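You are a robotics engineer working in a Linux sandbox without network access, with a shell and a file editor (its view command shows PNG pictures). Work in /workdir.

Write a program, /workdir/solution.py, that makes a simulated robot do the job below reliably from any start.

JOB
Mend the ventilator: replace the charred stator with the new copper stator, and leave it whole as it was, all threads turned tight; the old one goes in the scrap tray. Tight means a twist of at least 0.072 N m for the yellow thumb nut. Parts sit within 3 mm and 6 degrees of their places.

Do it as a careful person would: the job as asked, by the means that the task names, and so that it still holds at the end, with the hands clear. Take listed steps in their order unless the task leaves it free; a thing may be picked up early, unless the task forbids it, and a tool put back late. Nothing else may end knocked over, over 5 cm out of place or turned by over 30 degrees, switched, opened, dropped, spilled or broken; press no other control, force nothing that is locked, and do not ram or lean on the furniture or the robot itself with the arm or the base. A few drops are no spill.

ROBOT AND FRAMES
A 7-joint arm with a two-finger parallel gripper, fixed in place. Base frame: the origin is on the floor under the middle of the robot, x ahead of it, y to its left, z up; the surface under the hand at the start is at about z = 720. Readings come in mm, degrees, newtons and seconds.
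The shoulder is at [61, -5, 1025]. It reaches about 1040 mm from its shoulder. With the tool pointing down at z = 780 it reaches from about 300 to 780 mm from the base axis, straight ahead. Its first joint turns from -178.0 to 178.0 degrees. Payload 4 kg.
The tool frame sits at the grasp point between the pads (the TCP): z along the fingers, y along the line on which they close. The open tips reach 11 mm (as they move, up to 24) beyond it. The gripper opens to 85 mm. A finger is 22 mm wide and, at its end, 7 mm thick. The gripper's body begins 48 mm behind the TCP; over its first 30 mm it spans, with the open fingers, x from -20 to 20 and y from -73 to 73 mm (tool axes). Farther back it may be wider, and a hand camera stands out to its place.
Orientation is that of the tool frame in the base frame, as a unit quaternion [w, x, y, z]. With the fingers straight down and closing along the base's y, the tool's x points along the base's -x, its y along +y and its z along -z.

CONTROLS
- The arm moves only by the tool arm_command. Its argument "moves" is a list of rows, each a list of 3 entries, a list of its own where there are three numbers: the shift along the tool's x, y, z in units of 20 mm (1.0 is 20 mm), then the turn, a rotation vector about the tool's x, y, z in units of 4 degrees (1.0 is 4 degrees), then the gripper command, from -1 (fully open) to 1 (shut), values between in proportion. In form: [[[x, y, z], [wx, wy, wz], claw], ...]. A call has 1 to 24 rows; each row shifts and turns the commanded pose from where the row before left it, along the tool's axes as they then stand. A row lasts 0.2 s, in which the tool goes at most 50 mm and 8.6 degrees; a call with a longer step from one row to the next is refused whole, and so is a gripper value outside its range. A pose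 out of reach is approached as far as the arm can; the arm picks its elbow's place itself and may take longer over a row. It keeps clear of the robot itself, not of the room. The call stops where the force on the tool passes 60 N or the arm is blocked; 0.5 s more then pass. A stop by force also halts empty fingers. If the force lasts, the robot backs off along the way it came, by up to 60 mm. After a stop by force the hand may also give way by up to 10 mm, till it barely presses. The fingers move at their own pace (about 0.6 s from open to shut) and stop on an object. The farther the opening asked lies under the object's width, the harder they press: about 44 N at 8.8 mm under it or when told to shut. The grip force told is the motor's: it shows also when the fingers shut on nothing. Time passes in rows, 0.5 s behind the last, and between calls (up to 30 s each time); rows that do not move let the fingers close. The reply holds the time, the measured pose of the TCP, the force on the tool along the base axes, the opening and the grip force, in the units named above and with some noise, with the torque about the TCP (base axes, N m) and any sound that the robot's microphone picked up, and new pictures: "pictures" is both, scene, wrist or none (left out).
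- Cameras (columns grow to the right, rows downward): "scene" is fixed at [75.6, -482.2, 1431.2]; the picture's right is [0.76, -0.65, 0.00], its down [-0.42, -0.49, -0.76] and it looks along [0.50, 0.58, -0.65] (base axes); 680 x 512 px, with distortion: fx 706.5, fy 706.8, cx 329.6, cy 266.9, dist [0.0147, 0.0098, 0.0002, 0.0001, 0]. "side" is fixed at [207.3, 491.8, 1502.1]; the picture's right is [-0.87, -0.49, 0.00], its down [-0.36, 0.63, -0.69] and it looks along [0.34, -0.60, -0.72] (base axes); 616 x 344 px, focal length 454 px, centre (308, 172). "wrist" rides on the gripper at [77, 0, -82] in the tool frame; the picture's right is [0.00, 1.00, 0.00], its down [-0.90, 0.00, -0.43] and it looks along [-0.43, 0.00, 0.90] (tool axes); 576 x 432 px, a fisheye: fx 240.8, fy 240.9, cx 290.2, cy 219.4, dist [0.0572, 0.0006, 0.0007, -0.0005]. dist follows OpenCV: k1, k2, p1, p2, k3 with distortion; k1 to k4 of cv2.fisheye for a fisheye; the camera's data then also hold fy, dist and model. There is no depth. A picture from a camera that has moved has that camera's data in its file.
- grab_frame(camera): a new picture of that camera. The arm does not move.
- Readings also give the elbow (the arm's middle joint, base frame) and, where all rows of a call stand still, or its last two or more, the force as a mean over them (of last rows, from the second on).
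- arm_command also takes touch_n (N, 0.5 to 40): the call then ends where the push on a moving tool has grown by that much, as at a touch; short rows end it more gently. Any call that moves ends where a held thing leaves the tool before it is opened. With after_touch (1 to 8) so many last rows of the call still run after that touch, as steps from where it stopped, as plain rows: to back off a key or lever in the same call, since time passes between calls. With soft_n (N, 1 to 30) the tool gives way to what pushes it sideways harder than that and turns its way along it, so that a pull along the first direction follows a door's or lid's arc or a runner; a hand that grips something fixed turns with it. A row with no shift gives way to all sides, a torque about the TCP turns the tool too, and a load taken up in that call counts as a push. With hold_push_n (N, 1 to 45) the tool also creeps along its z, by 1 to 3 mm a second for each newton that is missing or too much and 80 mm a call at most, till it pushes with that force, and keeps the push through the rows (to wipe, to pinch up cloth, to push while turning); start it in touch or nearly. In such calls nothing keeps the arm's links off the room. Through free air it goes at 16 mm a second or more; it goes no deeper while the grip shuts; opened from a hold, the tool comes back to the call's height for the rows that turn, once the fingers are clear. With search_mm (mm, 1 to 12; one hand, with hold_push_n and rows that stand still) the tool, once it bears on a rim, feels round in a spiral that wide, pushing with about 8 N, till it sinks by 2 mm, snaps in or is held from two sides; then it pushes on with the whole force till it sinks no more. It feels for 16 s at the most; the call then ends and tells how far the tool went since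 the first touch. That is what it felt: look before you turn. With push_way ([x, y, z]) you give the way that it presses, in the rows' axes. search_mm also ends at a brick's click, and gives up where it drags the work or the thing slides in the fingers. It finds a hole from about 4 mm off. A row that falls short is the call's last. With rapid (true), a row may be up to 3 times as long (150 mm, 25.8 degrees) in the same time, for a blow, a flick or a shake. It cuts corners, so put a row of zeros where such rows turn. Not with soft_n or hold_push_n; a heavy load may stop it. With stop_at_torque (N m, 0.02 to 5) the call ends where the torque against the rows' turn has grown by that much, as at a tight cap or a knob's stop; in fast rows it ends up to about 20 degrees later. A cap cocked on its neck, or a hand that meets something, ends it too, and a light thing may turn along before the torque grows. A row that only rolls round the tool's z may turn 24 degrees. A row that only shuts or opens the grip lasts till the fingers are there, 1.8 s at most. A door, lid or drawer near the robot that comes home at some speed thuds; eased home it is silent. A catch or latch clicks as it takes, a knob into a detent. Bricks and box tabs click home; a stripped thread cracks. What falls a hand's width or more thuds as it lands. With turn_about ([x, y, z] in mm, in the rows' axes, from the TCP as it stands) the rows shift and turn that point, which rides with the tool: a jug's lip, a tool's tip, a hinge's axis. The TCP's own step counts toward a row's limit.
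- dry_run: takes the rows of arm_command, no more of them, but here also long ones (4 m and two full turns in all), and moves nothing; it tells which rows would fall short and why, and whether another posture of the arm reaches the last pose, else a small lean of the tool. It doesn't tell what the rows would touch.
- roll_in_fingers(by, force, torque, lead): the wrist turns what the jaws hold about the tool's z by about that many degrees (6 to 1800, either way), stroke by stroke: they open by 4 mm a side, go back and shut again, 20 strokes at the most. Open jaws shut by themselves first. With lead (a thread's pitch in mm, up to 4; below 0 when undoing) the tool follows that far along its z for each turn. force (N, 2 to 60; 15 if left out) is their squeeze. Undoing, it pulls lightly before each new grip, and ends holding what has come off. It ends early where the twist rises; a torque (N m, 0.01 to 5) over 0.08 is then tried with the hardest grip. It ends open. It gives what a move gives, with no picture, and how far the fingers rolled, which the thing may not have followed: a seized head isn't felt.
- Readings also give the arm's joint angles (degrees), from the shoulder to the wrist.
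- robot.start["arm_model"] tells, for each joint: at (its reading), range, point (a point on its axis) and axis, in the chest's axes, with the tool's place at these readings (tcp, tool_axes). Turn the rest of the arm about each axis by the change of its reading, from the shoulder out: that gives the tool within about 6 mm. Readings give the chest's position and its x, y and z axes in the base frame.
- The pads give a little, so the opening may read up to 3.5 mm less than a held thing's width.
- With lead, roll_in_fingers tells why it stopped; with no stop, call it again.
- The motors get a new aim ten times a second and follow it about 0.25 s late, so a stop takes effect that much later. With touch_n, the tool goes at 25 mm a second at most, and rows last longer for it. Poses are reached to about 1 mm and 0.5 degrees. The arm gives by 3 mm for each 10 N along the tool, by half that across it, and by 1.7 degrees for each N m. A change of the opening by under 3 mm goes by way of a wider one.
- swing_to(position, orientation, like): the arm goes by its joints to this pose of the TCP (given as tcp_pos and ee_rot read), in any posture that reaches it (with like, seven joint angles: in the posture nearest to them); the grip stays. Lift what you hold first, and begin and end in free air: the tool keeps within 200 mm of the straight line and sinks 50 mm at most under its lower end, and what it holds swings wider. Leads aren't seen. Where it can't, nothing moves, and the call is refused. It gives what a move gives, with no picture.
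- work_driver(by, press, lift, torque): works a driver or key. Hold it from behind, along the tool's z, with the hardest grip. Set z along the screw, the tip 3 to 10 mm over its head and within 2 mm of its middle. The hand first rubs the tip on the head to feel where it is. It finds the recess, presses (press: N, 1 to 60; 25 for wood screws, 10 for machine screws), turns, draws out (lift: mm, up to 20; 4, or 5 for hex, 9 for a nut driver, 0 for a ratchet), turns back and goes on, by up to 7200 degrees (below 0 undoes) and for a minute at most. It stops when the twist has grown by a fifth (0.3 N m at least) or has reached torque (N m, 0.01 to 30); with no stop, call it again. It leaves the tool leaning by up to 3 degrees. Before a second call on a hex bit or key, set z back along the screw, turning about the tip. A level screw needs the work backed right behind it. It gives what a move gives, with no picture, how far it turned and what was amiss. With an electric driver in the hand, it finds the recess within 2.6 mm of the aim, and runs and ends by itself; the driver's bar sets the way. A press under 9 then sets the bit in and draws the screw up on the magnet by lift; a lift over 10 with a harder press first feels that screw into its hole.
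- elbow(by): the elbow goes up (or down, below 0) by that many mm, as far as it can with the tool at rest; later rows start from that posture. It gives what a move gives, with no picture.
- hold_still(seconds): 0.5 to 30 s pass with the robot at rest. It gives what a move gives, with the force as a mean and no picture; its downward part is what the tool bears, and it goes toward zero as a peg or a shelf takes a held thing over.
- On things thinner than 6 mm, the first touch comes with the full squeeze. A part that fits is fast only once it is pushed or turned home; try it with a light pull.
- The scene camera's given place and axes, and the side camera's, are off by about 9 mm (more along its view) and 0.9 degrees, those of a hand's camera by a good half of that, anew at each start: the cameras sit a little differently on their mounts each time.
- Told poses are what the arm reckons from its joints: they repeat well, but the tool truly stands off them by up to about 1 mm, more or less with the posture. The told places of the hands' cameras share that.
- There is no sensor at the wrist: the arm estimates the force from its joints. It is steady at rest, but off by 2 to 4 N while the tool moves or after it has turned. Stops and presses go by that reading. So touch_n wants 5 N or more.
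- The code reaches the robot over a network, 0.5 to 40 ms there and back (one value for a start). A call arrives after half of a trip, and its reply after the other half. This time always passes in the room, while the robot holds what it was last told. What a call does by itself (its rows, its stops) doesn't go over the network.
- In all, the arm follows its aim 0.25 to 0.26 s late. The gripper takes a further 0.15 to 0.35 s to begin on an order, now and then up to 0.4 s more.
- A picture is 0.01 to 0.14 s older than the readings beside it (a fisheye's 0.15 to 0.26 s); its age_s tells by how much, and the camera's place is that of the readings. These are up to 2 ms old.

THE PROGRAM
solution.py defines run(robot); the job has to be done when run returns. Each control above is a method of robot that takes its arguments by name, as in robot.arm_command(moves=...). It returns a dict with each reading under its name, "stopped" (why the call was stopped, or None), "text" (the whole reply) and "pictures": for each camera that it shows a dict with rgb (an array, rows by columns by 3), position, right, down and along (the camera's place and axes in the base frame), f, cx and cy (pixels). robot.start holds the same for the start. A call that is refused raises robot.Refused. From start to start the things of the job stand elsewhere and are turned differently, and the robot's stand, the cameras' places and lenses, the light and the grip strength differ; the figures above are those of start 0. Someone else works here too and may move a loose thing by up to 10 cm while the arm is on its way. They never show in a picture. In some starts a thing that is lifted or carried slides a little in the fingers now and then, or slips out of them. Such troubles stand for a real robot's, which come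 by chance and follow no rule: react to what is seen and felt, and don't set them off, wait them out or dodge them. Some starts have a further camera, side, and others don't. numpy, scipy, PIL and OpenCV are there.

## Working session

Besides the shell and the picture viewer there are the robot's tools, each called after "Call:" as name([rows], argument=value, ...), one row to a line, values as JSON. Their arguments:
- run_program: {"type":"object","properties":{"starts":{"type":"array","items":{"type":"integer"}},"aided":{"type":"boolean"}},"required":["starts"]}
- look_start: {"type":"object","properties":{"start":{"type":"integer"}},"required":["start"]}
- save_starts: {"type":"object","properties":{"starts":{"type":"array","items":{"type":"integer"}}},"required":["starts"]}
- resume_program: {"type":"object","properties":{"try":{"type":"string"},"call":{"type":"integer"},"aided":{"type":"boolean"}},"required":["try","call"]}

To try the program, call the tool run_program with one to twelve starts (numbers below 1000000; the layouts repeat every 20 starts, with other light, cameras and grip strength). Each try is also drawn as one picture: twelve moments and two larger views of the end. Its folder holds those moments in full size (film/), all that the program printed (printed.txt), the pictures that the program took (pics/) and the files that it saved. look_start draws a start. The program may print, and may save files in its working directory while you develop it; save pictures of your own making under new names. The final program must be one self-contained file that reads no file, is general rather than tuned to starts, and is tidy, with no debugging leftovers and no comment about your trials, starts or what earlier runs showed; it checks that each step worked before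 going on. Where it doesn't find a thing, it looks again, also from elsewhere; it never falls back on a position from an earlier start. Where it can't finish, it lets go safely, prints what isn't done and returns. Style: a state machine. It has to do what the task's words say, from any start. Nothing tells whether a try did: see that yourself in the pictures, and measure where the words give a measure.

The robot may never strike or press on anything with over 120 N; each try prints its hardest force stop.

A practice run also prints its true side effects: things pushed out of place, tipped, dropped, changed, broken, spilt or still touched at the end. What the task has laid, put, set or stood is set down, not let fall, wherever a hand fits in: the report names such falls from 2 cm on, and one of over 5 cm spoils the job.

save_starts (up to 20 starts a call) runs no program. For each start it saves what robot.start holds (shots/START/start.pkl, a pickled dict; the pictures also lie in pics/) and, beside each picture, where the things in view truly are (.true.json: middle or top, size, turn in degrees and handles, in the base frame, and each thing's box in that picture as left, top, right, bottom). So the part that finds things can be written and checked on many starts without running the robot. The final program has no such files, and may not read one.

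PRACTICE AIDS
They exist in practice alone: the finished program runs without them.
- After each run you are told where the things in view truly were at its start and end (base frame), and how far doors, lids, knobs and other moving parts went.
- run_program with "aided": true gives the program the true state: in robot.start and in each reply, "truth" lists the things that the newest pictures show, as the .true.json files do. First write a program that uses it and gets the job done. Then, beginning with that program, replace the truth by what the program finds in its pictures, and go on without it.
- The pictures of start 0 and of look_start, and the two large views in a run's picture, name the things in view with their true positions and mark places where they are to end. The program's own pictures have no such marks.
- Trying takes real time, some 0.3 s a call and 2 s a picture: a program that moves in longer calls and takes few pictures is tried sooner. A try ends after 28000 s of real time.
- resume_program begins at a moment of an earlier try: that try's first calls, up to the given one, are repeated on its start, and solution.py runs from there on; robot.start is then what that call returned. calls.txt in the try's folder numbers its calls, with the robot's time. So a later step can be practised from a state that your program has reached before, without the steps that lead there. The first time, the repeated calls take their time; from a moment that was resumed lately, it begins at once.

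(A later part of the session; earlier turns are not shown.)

```bash
cd /workdir && head -c 29000 src/job.py
```

```text
# ---------------------------------------------------------------- the thumb nuts


@dataclass(frozen=True)
class Stroke:
    """A way of turning a nut. The bridge leaves little room, so the pads take it off their middle."""
    depth: float  # of the TCP, under where the shut fingers touch the top of the seated nut
    lever: float  # from the TCP to the nut's axis
    swing: float

    def count(self, travel):
        return int(np.ceil(travel / (0.94 * THREAD_PITCH * self.swing / 360)))


THREAD_PITCH = 0.8
FIRM, DEEP, HIGH = Stroke(9.2, 6.0, 30.0), Stroke(9.2, 7.5, 54.0), Stroke(3.2, 4.0, 94.0)
CLEAR_OF_BRIDGE, OFF_THREAD = 2.1, 5.0  # how far out a nut can be taken by HIGH strokes, and comes free
RUNNING, TIGHTENING, LOOSENING = 15.0, 24.0, 26.0  # squeezes; at TIGHTENING the pads slip at about 0.15 N m
UNDO, DO_UP = 1, -1


class Nut:
    """Works one nut on its stud."""

    def __init__(self, bench, name):
        self.arm, self.seat = bench.arm, bench.seats[name].origin
        handy = self.arm.bearing(self.seat) + HANDY_YAW
        self.yaw = handy + wrap(bench.seats[name].yaw - handy, 180)
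        self.side = np.sign(attitude(self.yaw)[:, 0] @ (bench.centre - self.seat))
        self.seated_top = None
        self.top = self.seat[2] + NUT.height + tip_reach(0)

    def hand(self, lever, yaw, z, width):
        return Hand(self.seat - self.side * lever * attitude(yaw)[:, 0], yaw, width=width).at_height(z)

    def above(self):
        return self.hand(HIGH.lever, self.yaw, self.top + OFF_THREAD + 7, 0.0)

    def height(self):
        """How far the nut stands out, by touching its top with shut fingers."""
        arm = self.arm
        arm.to_height(self.above().pos[2])
        arm.grip(0.0)
        arm.move(self.above(), rest=1)
        if not arm.touch_down(self.top - 5, 5):
            raise Setback("there is no nut on the stud")
        if self.seated_top is None:
            self.top = self.seated_top = arm.pos[2]
        out = arm.pos[2] - self.top
        arm.to_height(self.above().pos[2])
        return out

    def take_up(self, stroke, sense):
        """Brings the open fingers to the start of a stroke."""
        hand = self.hand(stroke.lever, self.yaw - sense * stroke.swing / 2, self.top - stroke.depth, 20.0)
        self.arm.grip(hand.width)
        self.arm.move(hand.at_height(max(hand.pos[2], self.arm.aim.pos[2])))
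        self.arm.home_in(hand)

    def opening_for(self, squeeze):
        return 12.9 - 8.8 * min(squeeze / self.arm.strength, 1)

    def spin(self, stroke, sense, travel):
        self.take_up(stroke, sense)
        lever, shut = self.side * stroke.lever, self.opening_for(RUNNING)
        self.arm.strokes(lever, sense * stroke.swing, stroke.count(travel), shut)

    def wrench(self, sense, squeeze):
        """One firm stroke; returns True if the nut stood still, so that its corners worked the pads apart."""
        arm, lever = self.arm, self.side * FIRM.lever
        arm.grip(self.opening_for(squeeze))
        widths = [arm.width]
        for _ in range(3):
            arm.turn_about(lever, sense * FIRM.swing / 3)
            widths.append(arm.width)
        arm.grip(20.0)
        arm.turn_about(lever, -sense * FIRM.swing)
        return np.ptp(widths) > 0.45

    def follows_pull(self):
        """Whether the held nut comes up with a light pull."""
        arm = self.arm
        before, rest_at = arm.pos[2], arm.aim.pos[2]
        arm.to_height(rest_at + 2.5, rest=2)
        free = arm.pos[2] - before > 1.5
        arm.to_height(rest_at)
        return free

    def undo(self):
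        """Turns the nut off its thread and leaves it between the fingers."""
        arm, out = self.arm, self.height()
        for _ in range(3):
            if out < CLEAR_OF_BRIDGE - 0.3:
                self.take_up(FIRM, UNDO)
                for _ in range(2):
                    self.wrench(UNDO, LOOSENING)
                self.spin(DEEP, UNDO, CLEAR_OF_BRIDGE - out)
                out = self.height()
        if out < CLEAR_OF_BRIDGE - 0.3:
            raise Setback("it does not turn")
        self.spin(HIGH, UNDO, max(OFF_THREAD - 0.8 - out, 0))
        for _ in range(14):
            arm.grip(self.opening_for(19))
            arm.turn_about(self.side * HIGH.lever, HIGH.swing)
            if self.follows_pull():
                return
            arm.grip(20.0)
            arm.turn_about(self.side * HIGH.lever, -HIGH.swing)
        raise Setback("it does not come off its thread")

    def start(self):
        """Catches the thread with the nut that is held against the stud."""
        arm = self.arm
        arm.grip(self.opening_for(22))
        arm.to_height(arm.aim.pos[2] - 1)
        arm.turn_about(self.side * HIGH.lever, -80)

    def do_up(self):
        """Runs the nut down and tightens it until the pads slip on it."""
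        out = self.height()
        for again in range(4):
            if again and out > OFF_THREAD - 1:
                self.take_up(HIGH, DO_UP)
                self.start()
            if out > 0.25:
                if out > CLEAR_OF_BRIDGE + 0.3:
                    self.spin(HIGH, DO_UP, out - CLEAR_OF_BRIDGE)
                self.spin(DEEP, DO_UP, min(out, CLEAR_OF_BRIDGE + 0.3))
                out = self.height()
        if out > 0.25:
            raise Setback("it does not run down its thread")
        self.take_up(FIRM, DO_UP)
        slips = []
        while sum(slips[-4:]) < 3 and len(slips) < 18:
            slips.append(self.wrench(DO_UP, TIGHTENING))
        if sum(slips[-4:]) < 3 or abs(self.height()) > 0.5:
            raise Setback("it is not tight")


# ---------------------------------------------------------------- the job

COVERS = ("cap", "impeller", "collar", "nut 1", "nut 2", "bridge")
STEPS = [*((name, "table") for name in COVERS), ("rotor", "rest"), ("old stator", "tray"),
         *((name, "ventilator") for name in ("new stator", "rotor", *reversed(COVERS))), ("old stator", "tray")]
ROUNDS_PER_STEP = 20
TROUBLES = (Setback, ValueError, cv2.error)  # the last two arise from pictures that make no sense
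LEAST_PITCH, MOST_PITCH = -15.0, 68.0  # beyond these, the camera or the wrist would meet the table


class State(enum.Enum):
    SURVEY, LOCATE, UNSCREW, PICK, LIFT, PARK, SCRAP, INSERT, SCREW, PRESS, WITHDRAW, RECOVER, GIVE_UP, END = range(14)


class Repair:
    """The state machine. Each state is the method of that name, and returns the next state."""

    def __init__(self, robot):
        self.bench = Bench(robot)
        self.arm = self.bench.arm
        self.steps = list(STEPS)
        self.rounds = collections.Counter()  # that each step has taken
        self.placed = set()  # the parts that stand as the hand left them
        self.nuts = {}
        self.surveyed, self.trouble = False, ""

    @property
    def name(self):
        return self.steps[0][0]

    @property
    def goal(self):
        return self.steps[0][1]

    @property
    def kind(self):
        return KINDS[self.name]

    def run(self):
        state = State.SURVEY
        while state is not State.END:
            try:
                state = getattr(self, state.name.lower())()
            except TROUBLES as trouble:
                self.trouble = str(trouble)
                state = State.RECOVER if self.next_round() else State.GIVE_UP

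    def next_round(self):
        self.rounds[self.steps[0]] += 1
        return self.rounds[self.steps[0]] < ROUNDS_PER_STEP

    # Grasps

    def grasp_offset(self):
        """Where the upright part's origin lies in tool axes when it is held."""
        nut = self.nuts.get(self.name)
        return np.array([nut.side * HIGH.lever if nut else 0.0, 0.0, self.kind.grip])

    def grasp(self):
        """The best pose of the hand for taking the part as it lies; a toppled one so that it can be tipped up."""
        bench, kind, pose = self.bench, self.kind, self.bench.poses[self.name]
        width, skip = self.span() + 18, bench.stack() if bench.on_spindle(self.name, pose) else [self.name]
        if not pose.toppled:
            return bench.handiest([bench.hand_at(pose.origin, self.grasp_offset(), pose.yaw + hold, 0, width)
                                   for hold in kind.holds], *skip)
        if pose.tilt > 135:
            offset = [-5, 0, tip_reach(min(self.span(), 85)) - 8]
            return bench.handiest([bench.hand_at(pose.origin, offset, pose.yaw + turn, LEAST_PITCH, width)
                                   for turn in range(90, 450, kind.period or 30)], *skip)
        point, offset = pose.points(kind.flank * Z), (tip_reach(self.span()) - 5) * Z
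        tipping, shifting = (bench.hand_at(point, offset, heading(pose.axes[:, 2]) + turn, pitch, width)
                             for turn, pitch in ((180, LEAST_PITCH), (0, 0)))
        maps = bench.room_maps(*skip)
        handy = bench.awkwardness(tipping, maps) < bench.awkwardness(shifting, maps) + 500
        return tipping if handy and bench.in_reach(tipping) else shifting

    def span(self):
        """What the fingers close on, as the part lies."""
        kind, tilt = self.kind, self.bench.poses[self.name].tilt
        return 2 * kind.radius if tilt > 135 else kind.girth if tilt > 20 and kind.girth else kind.width

    def lean(self):
        """The pitch of the hand at which the held part is upright."""
        up = self.bench.held.axes[:, 2]
        return wrap(np.degrees(np.arctan2(up[0], -up[2])) - 45) + 45

    def hands_for(self, seat):
        """The poses of the hand that bring the held part to a seat."""
        held, pitch, period = self.bench.held, self.lean(), self.kind.period or 15
        yaw = seat.yaw - heading(attitude(0, pitch) @ held.axes[:, 0])
        return [self.bench.hand_at(seat.origin, held.origin, yaw + turn, pitch, self.arm.gripped + 16)
                for turn in range(0, 360, period)]

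    def held_as_taken(self):
        """Looks at the part in the fingers and notes where it is; returns False if it has slid."""
        bench, kind, views = self.bench, self.kind, [self.bench.look()]
        expected = bench.carried()
        seen = max(refine(views, kind, expected, [X, Y], [Z] if kind.period else []),
                   best_fit(views, kind, [expected], [X, Y], 10), key=lambda pose: pose.score)
        if seen.score < 0.75 * SEEN:
            return False
        steady = abs((seen.origin - expected.origin) @ self.arm.axes[:, 0]) < 1.2 + kind.grip / 80
        bench.held = bench.in_tool_axes(Pose(seen.axes, (seen.origin + expected.origin) / 2) if steady else seen)
        return steady

    def let_go(self, pose):
        width = min(self.arm.gripped + 16, 85.0)
        self.bench.put(pose)
        self.arm.grip(width)
        self.arm.to_height(min(self.arm.aim.pos[2] + HOVER, self.arm.ceiling(self.arm.aim)), step=20)

    # States

    def survey(self):
        self.bench.survey()
        self.surveyed = True
        return State.LOCATE

    def locate(self):
        """Looks at the step's part: goes on to the next step if it is where it should be, else fetches it."""
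        bench, name = self.bench, self.name
        if name not in bench.seats:
            bench.gauge()
            self.nuts = {nut: Nut(bench, nut) for nut in ("nut 1", "nut 2")}
        bench.find(name, lambda: bench.cleared(self.grasp().raised(HOVER)))
        place = bench.whereabouts(name)
        if place == "ventilator":
            bench.poses[name] = bench.seats[name]
        if place == self.goal and name in self.placed:
            self.steps.pop(0)
            return State.LOCATE if self.steps else State.WITHDRAW
        if not self.next_round():
            raise Setback("it does not stay in its place")
        if name in self.nuts and bench.on_spindle(name, bench.poses[name]):
            return State.SCREW if self.goal == "ventilator" else State.UNSCREW
        return State.PICK

    def unscrew(self):
        bench, nut = self.bench, self.nuts[self.name]
        self.placed.discard(self.name)
        self.arm.move(nut.above().at_height(self.arm.aim.pos[2]))
        nut.undo()
        self.arm.grip(0.0)
        bench.poses[self.name] = bench.seats[self.name].raised(OFF_THREAD)
        bench.take(self.name)
        return State.LIFT

    def pick(self):
        arm, hand = self.arm, self.grasp()
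        self.placed.discard(self.name)
        arm.aim = replace(arm.aim, width=hand.width)
        arm.move(hand.at_height(arm.aim.pos[2]))
        arm.home_in(hand.raised(min(self.kind.height + 4, arm.aim.pos[2] - hand.pos[2])))
        arm.touch_down(hand.pos[2], 8)
        if arm.pos[2] > hand.pos[2] + 3:
            raise Setback("something is in the way of the fingers")
        arm.grip(0.0)
        if abs(arm.width - self.span()) > 3.5:
            raise Setback("the fingers did not close on it")
        arm.strength = arm.squeeze
        self.bench.take(self.name)
        self.bench.held.origin[1] = 0.0
        return State.LIFT

    def lift(self):
        """Draws the part straight up; puts it back if it snags or brings the rotor along."""
        arm, bench, start = self.arm, self.bench, self.bench.carried()
        fitted, low = bench.on_spindle(self.name, start), arm.aim.pos[2]
        rise = bench.terrain.level + self.kind.entry + 12 - start.origin[2] if fitted else 30.0
        snagged = not arm.draw_up(low + rise)
        if fitted and self.name == "bridge" and not snagged:
            rotor = bench.recognise("rotor", [bench.look()], bench.seats["rotor"])
            snagged = rotor.score < SEEN or rotor.origin[2] > bench.seats["rotor"].origin[2] + 5
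        if snagged:
            arm.touch_down(low - 2, 10)
            self.let_go(bench.carried())
            raise Setback("it does not come away freely")
        return self.destination()

    def destination(self):
        if self.name == "rotor" and self.lean() > 20:
            return self.to_rest()
        if abs(self.lean()) > 20 or self.goal == "table":
            return State.PARK
        return State.SCRAP if self.goal == "tray" else State.INSERT

    def to_rest(self):
        """The rotor cannot stand on the table: it is taken anew from its rest."""
        if self.goal != "rest":
            self.steps.insert(0, ("rotor", "rest"))
        return State.INSERT

    def lower_onto(self, hand):
        """Brings the load down until it rests; it may have slid in the fingers."""
        self.bench.travel(self.bench.cleared(hand.raised(20)))
        if not self.arm.touch_down(hand.pos[2] - 20):
            raise Setback("there is nothing under it")
        if self.arm.pos[2] > hand.pos[2] + 14:
            self.arm.to_height(self.arm.pos[2] + HOVER)
            raise Setback("something is in its way")

    def set_down(self, pitch):
        """Brings the load to rest on a bare place; gives the pose that it has there."""
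        arm, bench, kind, held = self.arm, self.bench, self.kind, self.bench.held
        toppled, maps = abs(self.lean()) > 20, bench.room_maps()
        turns = (80, 100, 260, 280) if pitch or toppled else (HANDY_YAW, 100, 170, 65, 205)

        def can_tip_up(place, yaw):
            return bench.awkwardness(bench.hand_at(place, 20 * Z, yaw + 180, LEAST_PITCH, 45), maps) < 400

        def hands_at(place):
            yaws = [arm.bearing(place) + turn for turn in turns]
            if toppled and not pitch:
                yaws = [yaw for yaw in yaws if can_tip_up(place, yaw)]
            return [bench.hand_at(resting(kind, attitude(yaw, pitch) @ held.axes, place).origin, held.origin,
                                  yaw, pitch, arm.gripped + 16) for yaw in yaws]

        self.lower_onto(bench.first_in_reach(bench.free_places(kind.radius, hands_at)))
        pose = bench.carried()
        return resting(kind, pose.axes, np.r_[bulk(kind, pose)[:2], bench.terrain.level])

    def park(self):
        """Sets the part on the table, tipping it towards upright if it is held on its side."""
        bench, lean = self.bench, self.lean()
        if self.name == "rotor" and abs(lean) < 20:
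            bench.held = bench.in_tool_axes(self.set_down(lean))  # the touch tells how deep it is held
            return self.to_rest()
        pose = self.set_down(0.0 if lean < 20 else lean - 90 if self.name == "rotor" else min(lean, MOST_PITCH))
        self.let_go(pose)
        self.placed.add(self.name)
        if max(abs(lean), pose.tilt) > 5:
            bench.shaken.add(self.name)
        return State.LOCATE

    def find_home(self, home):
        bench = self.bench
        bench.find(home, lambda: bench.overlook(bench.poses[home].origin, 90, 130))
        return bench.poses[home]

    def scrap(self):
        seat = self.find_home("tray").raised(TRAY_FLOOR)
        hands = self.hands_for(seat) + self.hands_for(Pose(spin(90) @ seat.axes, seat.origin))
        self.lower_onto(self.bench.handiest(hands, "tray"))
        self.let_go(Pose(self.bench.carried().axes, seat.origin))
        self.placed.add(self.name)
        return State.LOCATE

    def sink_to(self, z):
        """Lowers the part into its seat, feeling for the way in where it stops short."""
        arm, axis, stopped_at = self.arm, self.arm.pos, np.inf
        while arm.touch_down(z - 12) and apart(arm.pos, axis) < 5:
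            if not z + 2 < arm.pos[2] < stopped_at - 2:
                return -4.5 < arm.pos[2] - z <= 2
            stopped_at = arm.pos[2]
            arm.feel_around()
        return False

    def insert(self):
        """Lowers the part onto its shaft or studs, or the rotor into its rest."""
        arm, bench, kind, name = self.arm, self.bench, self.kind, self.name
        if self.goal == "rest":
            seat, depth = self.find_home("rest").raised(REST_SEAT), KINDS["rest"].height - REST_SEAT
        else:
            seat, depth = bench.seats[name], kind.entry - kind.seat
        short = OFF_THREAD if name in self.nuts else 2.0 if name == "cap" else 0.0
        if name in self.nuts:
            yaw = self.nuts[name].yaw + 40
        else:
            yaw = bench.handiest(self.hands_for(seat), self.goal, *bench.stack()).yaw
        bench.travel(bench.cleared(bench.hand_at(seat.origin, bench.held.origin, yaw, self.lean()).raised(depth + 12)))
        for twist in (0.0, 2.0, -2.0):
            if not self.held_as_taken():
                break
            if kind.period:
                yaw = min((hand.yaw for hand in self.hands_for(seat)), key=lambda other: abs(other - yaw))
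            hand = bench.hand_at(seat.origin, bench.held.origin, yaw + twist, self.lean())
            arm.home_in(hand.raised(depth + 5))
            if self.sink_to(hand.pos[2] + short):
                return self.release_in(seat)
            arm.to_height(hand.pos[2] + depth + 12, step=8)
        raise Setback("it does not go in")

    def release_in(self, seat):
        if self.name == "cap":
            self.arm.touch_down(self.arm.pos[2] - 8, 12)
            self.let_go(seat)
            return State.PRESS
        if self.name in self.nuts:
            self.bench.put(seat)
            self.nuts[self.name].start()
            self.arm.grip(20.0)
            return State.SCREW
        self.let_go(seat)
        self.placed.add(self.name)
        return State.LOCATE

    def screw(self):
        self.nuts[self.name].do_up()
        self.placed.add(self.name)
        self.arm.to_height(self.arm.aim.pos[2] + 15)
        self.arm.grip(self.kind.width + 18)
        return State.LOCATE

    def press(self):
        """Presses the cap home with shut fingers, and checks its height."""
        arm = self.arm
        top = self.bench.seats["cap"].origin + (self.kind.height + tip_reach(0)) * Z
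        arm.grip(0.0)
        arm.move(replace(arm.aim, pos=top + 10 * Z))
        if not arm.touch_down(top[2] - 15, 14) or abs(arm.pos[2] - top[2]) > 2:
            raise Setback("it is not home")
        arm.to_height(top[2] + 27)
        arm.grip(self.kind.width + 18)
        self.placed.add("cap")
        return State.LOCATE

    def withdraw(self):
        with contextlib.suppress(*TROUBLES):
            self.bench.travel(self.bench.cleared(self.bench.lookout(*LOOKOUTS[2])))
        print("The ventilator is mended, and the charred stator is in the scrap tray.")
        return State.END

    def back_off(self):
        arm = self.arm
        arm.gripped = 0.0
        arm.grip(min(max(arm.width, arm.aim.width) + 10, 85.0))
        arm.to_height(min(arm.aim.pos[2] + HOVER, arm.ceiling(arm.aim)))

    def recover(self):
        """After a setback: a part still in the hand is set down to be taken anew; one that fell is looked for."""
        bench = self.bench
        if self.rounds[self.steps[0]] > 2:
            bench.shaken.add(self.name)
        if self.arm.carries:
            return State.PARK
        if bench.load:
            name = bench.load
            bench.put(bench.carried())
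            bench.lose(name)
        self.back_off()
        return State.LOCATE if self.surveyed else State.SURVEY

    def give_up(self):
        """Lays down what the hand holds, stands clear and tells what is left to do."""
        with contextlib.suppress(*TROUBLES):
            if self.arm.carries:
                self.let_go(self.set_down(MOST_PITCH if self.name == "rotor" and self.lean() < 20 else 0.0))
        with contextlib.suppress(*TROUBLES):
            if self.arm.carries:
                self.arm.touch_down(self.bench.terrain.level)
            self.back_off()
        print(f"Not done ({self.trouble}): " + ", ".join(f"{name} to the {goal}" for name, goal in self.steps))
        return State.END


def run(robot):
    Repair(robot).run()
```

```bash
cd /workdir && tail -c +29001 src/job.py; wc -c src/*.py
```

```text
 9507 src/arm.py
19738 src/bench.py
 9484 src/camera.py
13551 src/collect.py
13795 src/fit.py
  609 src/head.py
21628 src/job.py
 6584 src/shapes.py
 4171 src/terrain.py
99067 total
```

View /workdir/start0/pics/000_scene.png

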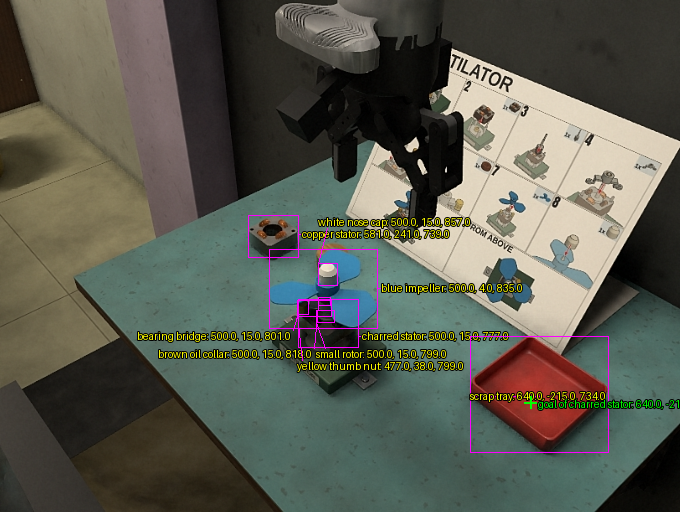

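```bash
cd /workdir; cat src/shapes.py src/terrain.py
```

```text
# ---------------------------------------------------------------- shapes
# A shape maps points to (signed distance, paint) pairs. Its origin is the middle of its underside.


def between(value, low, high):
    return np.maximum(low - value, value - high)


def both(*distances):
    return np.maximum.reduce(distances)


def under_cone(r, z, outer, inner):
    """Distance to the cone through two (radius, height) points."""
    run, rise = outer[0] - inner[0], inner[1] - outer[1]
    return (rise * (r - outer[0]) + run * (z - outer[1])) / np.hypot(run, rise)


def cap_shape(x, y, z):
    r = np.hypot(x, y)
    return [(both(r - 11.5, 0.5 - z, under_cone(r, z, (11.5, 13.5), (8, 19)), under_cone(r, z, (8, 19), (0, 21)),
                  np.minimum(3.2 - r, 7 - z)), "white")]


def impeller_shape(x, y, z):
    """One blade points along the x axis."""
    r, angle = np.hypot(x, y), np.radians(wrap(np.degrees(np.arctan2(y, x)), 120))
    out, across = r * np.cos(angle), r * np.sin(angle)
    outline = np.abs(across) - 28.5 + np.maximum(0.63 * (44 - out), 0.4 * (out - 44))
    blade = both(between(out, 10, 71.5), 0.85 * outline, 0.9 * (np.abs(z - 8 - 0.23 * across) - 1))
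    return [(both(between(r, 3.3, 14.8), between(z, 0, 22)), "blue"), (blade, "blue")]


def collar_shape(x, y, z):
    return [(both(between(np.hypot(x, y), 4.5, 11.4), between(z, 0.9, 8)), "brown")]


def nut_shape(x, y, z):
    r = np.hypot(x, y)
    return [(both(r - 6.7, 1.3 - z, under_cone(r, z, (6.7, 13), (0, 15)), np.minimum(2.8 - r, 9 - z)), "yellow")]


def bridge_shape(x, y, z):
    """The arms lie along the x axis."""
    r, x, y = np.hypot(x, y), np.abs(x), np.abs(y)
    return [(both(between(r, 5.7, 11), between(z, 10.5, 26)), "steel"),
            (both(between(r, 3.9, 5.7), between(z, 10.5, 26)), "brass"),
            (both(between(x, 8, 23.5), y - 7, between(z, 10.3, 14.3)), "steel"),
            (both(between(x, 20.5, 23.5), y - 3.5, between(z, 0, 14.3)), "steel"),
            (both(between(x, 22.5, 27), y - 3.5, between(z, 0, 4)), "steel"),
            (both(between(np.hypot(x - STUD_RADIUS, y), 3.3, 6.7), between(z, 0, 4)), "steel")]


def rotor_shape(x, y, z):
    r = np.hypot(x, y)
    return [(both(r - radius, between(z, low, high)), "steel")
            for radius, low, high in ((13.9, 12.5, 44), (4, 0, 78), (3, 0, 104))]


def stator_shape(x, y, z, core="steel", coil="copper"):
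    """The holes for the studs lie on the x axis, which is a diagonal of the square."""
    u, v, r = np.abs(x + y) * 0.7071, np.abs(x - y) * 0.7071, np.hypot(x, y)
    far, near = np.maximum(u, v), np.minimum(u, v)
    hole, layers = np.hypot(np.abs(x) - STUD_RADIUS, y) - 3.2, between(z, 7.7, 30.3)
    return [(both(far - 29, (u + v) * 0.7071 - 37.8, 15 - r, -hole, layers), core), (both(hole, layers), "shadow"),
            (both(between(far, 17, 23.3), near - 8, between(z, 1.5, 36.5)), coil)]


def charred_shape(x, y, z):
    return stator_shape(x, y, z, "soot", "soot")


def rest_shape(x, y, z):
    return [(both(between(np.hypot(x, y), 4.7, 24), between(z, 0, 22)), "wood")]


def tray_shape(x, y, z):
    out = np.hypot(np.maximum(np.abs(x) - 48, 0), np.maximum(np.abs(y) - 48, 0)) - 12.7 + 0.1 * (27 - z)
    return [(both(out, between(z, 0, 27), np.minimum(-1.5 - out, z - 4)), "red")]


def frame_shape(x, y, z):
    """The fan's base, posts and studs, roughly."""
    r = np.hypot(x, y)
    return [(both(r - radius, between(z, 0, height)), "steel")
            for radius, height in ((88, 8), (72, PLATE_HEIGHT), (37, 80))]


@dataclass(frozen=True)
class Kind:
    """What a thing looks like, and how it is handled. Heights are those of its underside."""
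    shape: object
    radius: float
    height: float
    period: int  # the turn after which it looks the same; 0 if it is round
    paint: str  # the colour by which it is spotted from afar
    seat: float = 0.0  # above the table when it is fitted
    entry: float = 0.0  # above the table when it is just off its shaft or studs
    grip: float = 0.0  # under the TCP when it is held
    width: float = 0.0  # between the pads
    holds: tuple = tuple(range(0, 360, 15))  # the hand's yaws that suit it, against its own
    sides: tuple = ()  # the tilts, and turns about its axis, with which it can lie on its side
    flank: float = 0.0  # how far along its axis it is taken when it lies so
    girth: float = 0.0  # between the pads then, if that is not its width
    flips: bool = False  # whether it can lie upside down, and looks different then
    socket: bool = False  # whether a hole tells its underside from its top


STUD_RADIUS, PLATE_HEIGHT, REST_SEAT, TRAY_FLOOR = 32.4, 26.0, 13.0, 4.0
NUT = Kind(nut_shape, 7, 15, 0, "yellow", 72, 80, 31, 13.3, sides=((90, 0),), flank=12, flips=True, socket=True)
STATOR = Kind(stator_shape, 40, 38, 180, "copper", 38, 73, 32, 58, (45, 135, 225, 315),
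              sides=((90, 45), (90, 135)), flank=19)
KINDS = {
    "cap": Kind(cap_shape, 12, 21, 0, "white", 126, 132, 27, 22.5,
                sides=((90, 0), (118, 0)), flank=12, flips=True, socket=True),
    "impeller": Kind(impeller_shape, 74, 22, 120, "blue", 104, 132, 38, 29, flips=True),
    "collar": Kind(collar_shape, 12, 8, 0, "brown", 94, 132, 25.5, 23.5),
    "nut 1": NUT,
    "nut 2": NUT,
    "bridge": Kind(bridge_shape, 40, 26, 180, "steel", 68, 121, 40.5, 21, (22.5, 157.5, 202.5, 337.5),
                   sides=((90, -7.6), (90, 7.6)), flank=28.5, flips=True),
    "rotor": Kind(rotor_shape, 14, 105, 0, "steel", 27, 80, 103, 6, sides=((90, 0),), flank=28, girth=28),
    "old stator": replace(STATOR, shape=charred_shape, paint="soot"),
    "new stator": STATOR,
    "rest": Kind(rest_shape, 24, 22, 0, "wood"),
    "tray": Kind(tray_shape, 82, 28, 90, "red"),
    "frame": Kind(frame_shape, 88, 80, 0, "steel"),
}


def distance_to(kind, points):
    return np.minimum.reduce([distance for distance, _ in kind.shape(*points.T)])


def normals(kind, points):
    slope = np.stack([distance_to(kind, points + d) - distance_to(kind, points - d) for d in 0.06 * np.eye(3)], -1)
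    return slope / (np.linalg.norm(slope, axis=1, keepdims=True) + 1e-9)


@functools.cache
def cloud(kind):
    """Points all over a shape's surface."""
    step = np.clip(kind.radius / 12, 1.5, 4)
    span = np.arange(-kind.radius - 2, kind.radius + 2, step)
    grid = np.stack(np.meshgrid(span, span, np.arange(-1, kind.height + 2, step)), -1).reshape(-1, 3)
    near = grid[np.abs(distance_to(kind, grid)) < step / 2]
    return near - distance_to(kind, near)[:, None] * normals(kind, near)


# ---------------------------------------------------------------- what stands on the table


def widen(image, cells):
    return cv2.dilate(np.float32(image), cv2.getStructuringElement(cv2.MORPH_ELLIPSE, (2 * cells + 1,) * 2))


@functools.cache
def hand_cloud(width):
    """Points all over the hand, its camera and the wrist, in tool axes."""
    half, tips = width / 2, tip_reach(width)
    boxes = [((-11, half, -25), (11, half + 8, tips)), ((-13, half + 4, -50), (13, min(half + 26, 73), tips - 24)),
             ((-20, 0, -80), (20, 73, -38)), ((40, 0, -120), (103, 26, -57))]
    points = [point for box in boxes
              for point in itertools.product(*(np.linspace(a, b, int((b - a) / 12) + 2) for a, b in zip(*box)))]
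    points += [(radius * np.cos(angle), radius * np.sin(angle), z) for angle in np.linspace(0, np.pi, 12)
               for radius, z in [(30, -78)] + [(47, z) for z in range(-78, -360, -15)]]
    return np.concatenate([points, np.array(points) * [1, -1, 1]])


class Terrain:
    """A map of the table: where the pictures last showed it bare, and how high things stand on it."""
    CELL = 5.0

    def __init__(self, centre):
        self.level = centre[2]
        self.grid = ground_grid(centre, 500, self.CELL, self.level)
        self.misses = np.full(self.grid.shape[:2], 2)  # pictures in a row that did not show the cell bare
        self.ever_bare = np.zeros(self.misses.shape, bool)

    def cells(self, points):
        index = np.rint((points[..., :2] - self.grid[0, 0, :2]) / self.CELL).astype(int).clip(0, len(self.grid) - 1)
        return index[..., 0], index[..., 1]

    def update(self, view):
        shown = view.shows(self.grid) & (apart(self.grid, view.pos) < 1.5 * (view.pos[2] - self.level))
        bare = sample(np.float32(view.table), view.pixels(self.grid)) > 0.5
        self.misses[shown] = np.where(bare, 0, self.misses + 1)[shown]
        self.ever_bare |= shown & bare

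    def vacate(self, points):
        self.misses[widen(self.relief([points]), 3) > 0] = 0

    def confined(self, view, area):
        """The view, blind where it does not look towards an area of the table."""
        view = copy.copy(view)
        pixels = np.stack(np.meshgrid(*map(np.arange, view.blind.shape[::-1])), -1)
        view.blind = np.where(area[self.cells(view.on_level(pixels, self.level))], view.blind, np.uint8(255))
        return view

    def top(self):
        """The cells within the table's outline."""
        solid = cv2.morphologyEx(np.uint8(self.ever_bare), cv2.MORPH_OPEN, np.ones((5, 5)))
        outlines = cv2.findContours(solid, cv2.RETR_EXTERNAL, cv2.CHAIN_APPROX_SIMPLE)[0]
        if not outlines:
            raise Setback("the table is not in sight")
        corners = cv2.boxPoints(cv2.minAreaRect(max(outlines, key=cv2.contourArea)))
        return cv2.fillConvexPoly(np.zeros_like(solid), np.int32(corners.round()), 1) > 0

    def relief(self, clouds):
        relief = np.zeros(self.misses.shape, np.float32)
        for points in clouds:
            np.maximum.at(relief, self.cells(points), points[:, 2] - self.level)
        return relief

    def strangers(self, clouds):
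        """The heights of what the clouds do not explain. Anything large is taken for a leaning, tall sheet."""
        blocked = (self.misses >= 2) & (widen(self.relief(clouds), 3) == 0)
        blocked = cv2.morphologyEx(np.uint8(blocked), cv2.MORPH_OPEN, np.ones((2, 2)))
        core = (cv2.blur(np.float32(blocked), (31, 31)) > 0.8) & self.top()
        filled = cv2.morphologyEx(blocked, cv2.MORPH_CLOSE, np.ones((9, 9)))
        large = cv2.dilate(np.uint8(core), np.ones((27, 27))) * filled > 0
        rows = np.arange(len(large))[:, None]
        depth = (rows - np.maximum.accumulate(np.where(large, 0, rows), axis=0)) * self.CELL
        return np.where(large, np.minimum(30 + 2.8 * depth, 280), 40.0 * blocked) * self.top()

    def floor(self, heights, hand, body):
        """The lowest height of the TCP at which a body that moves with the hand clears everything."""
        points = body @ hand.axes.T
        return self.level + (heights[self.cells(hand.pos + points)] - points[:, 2]).max()
```

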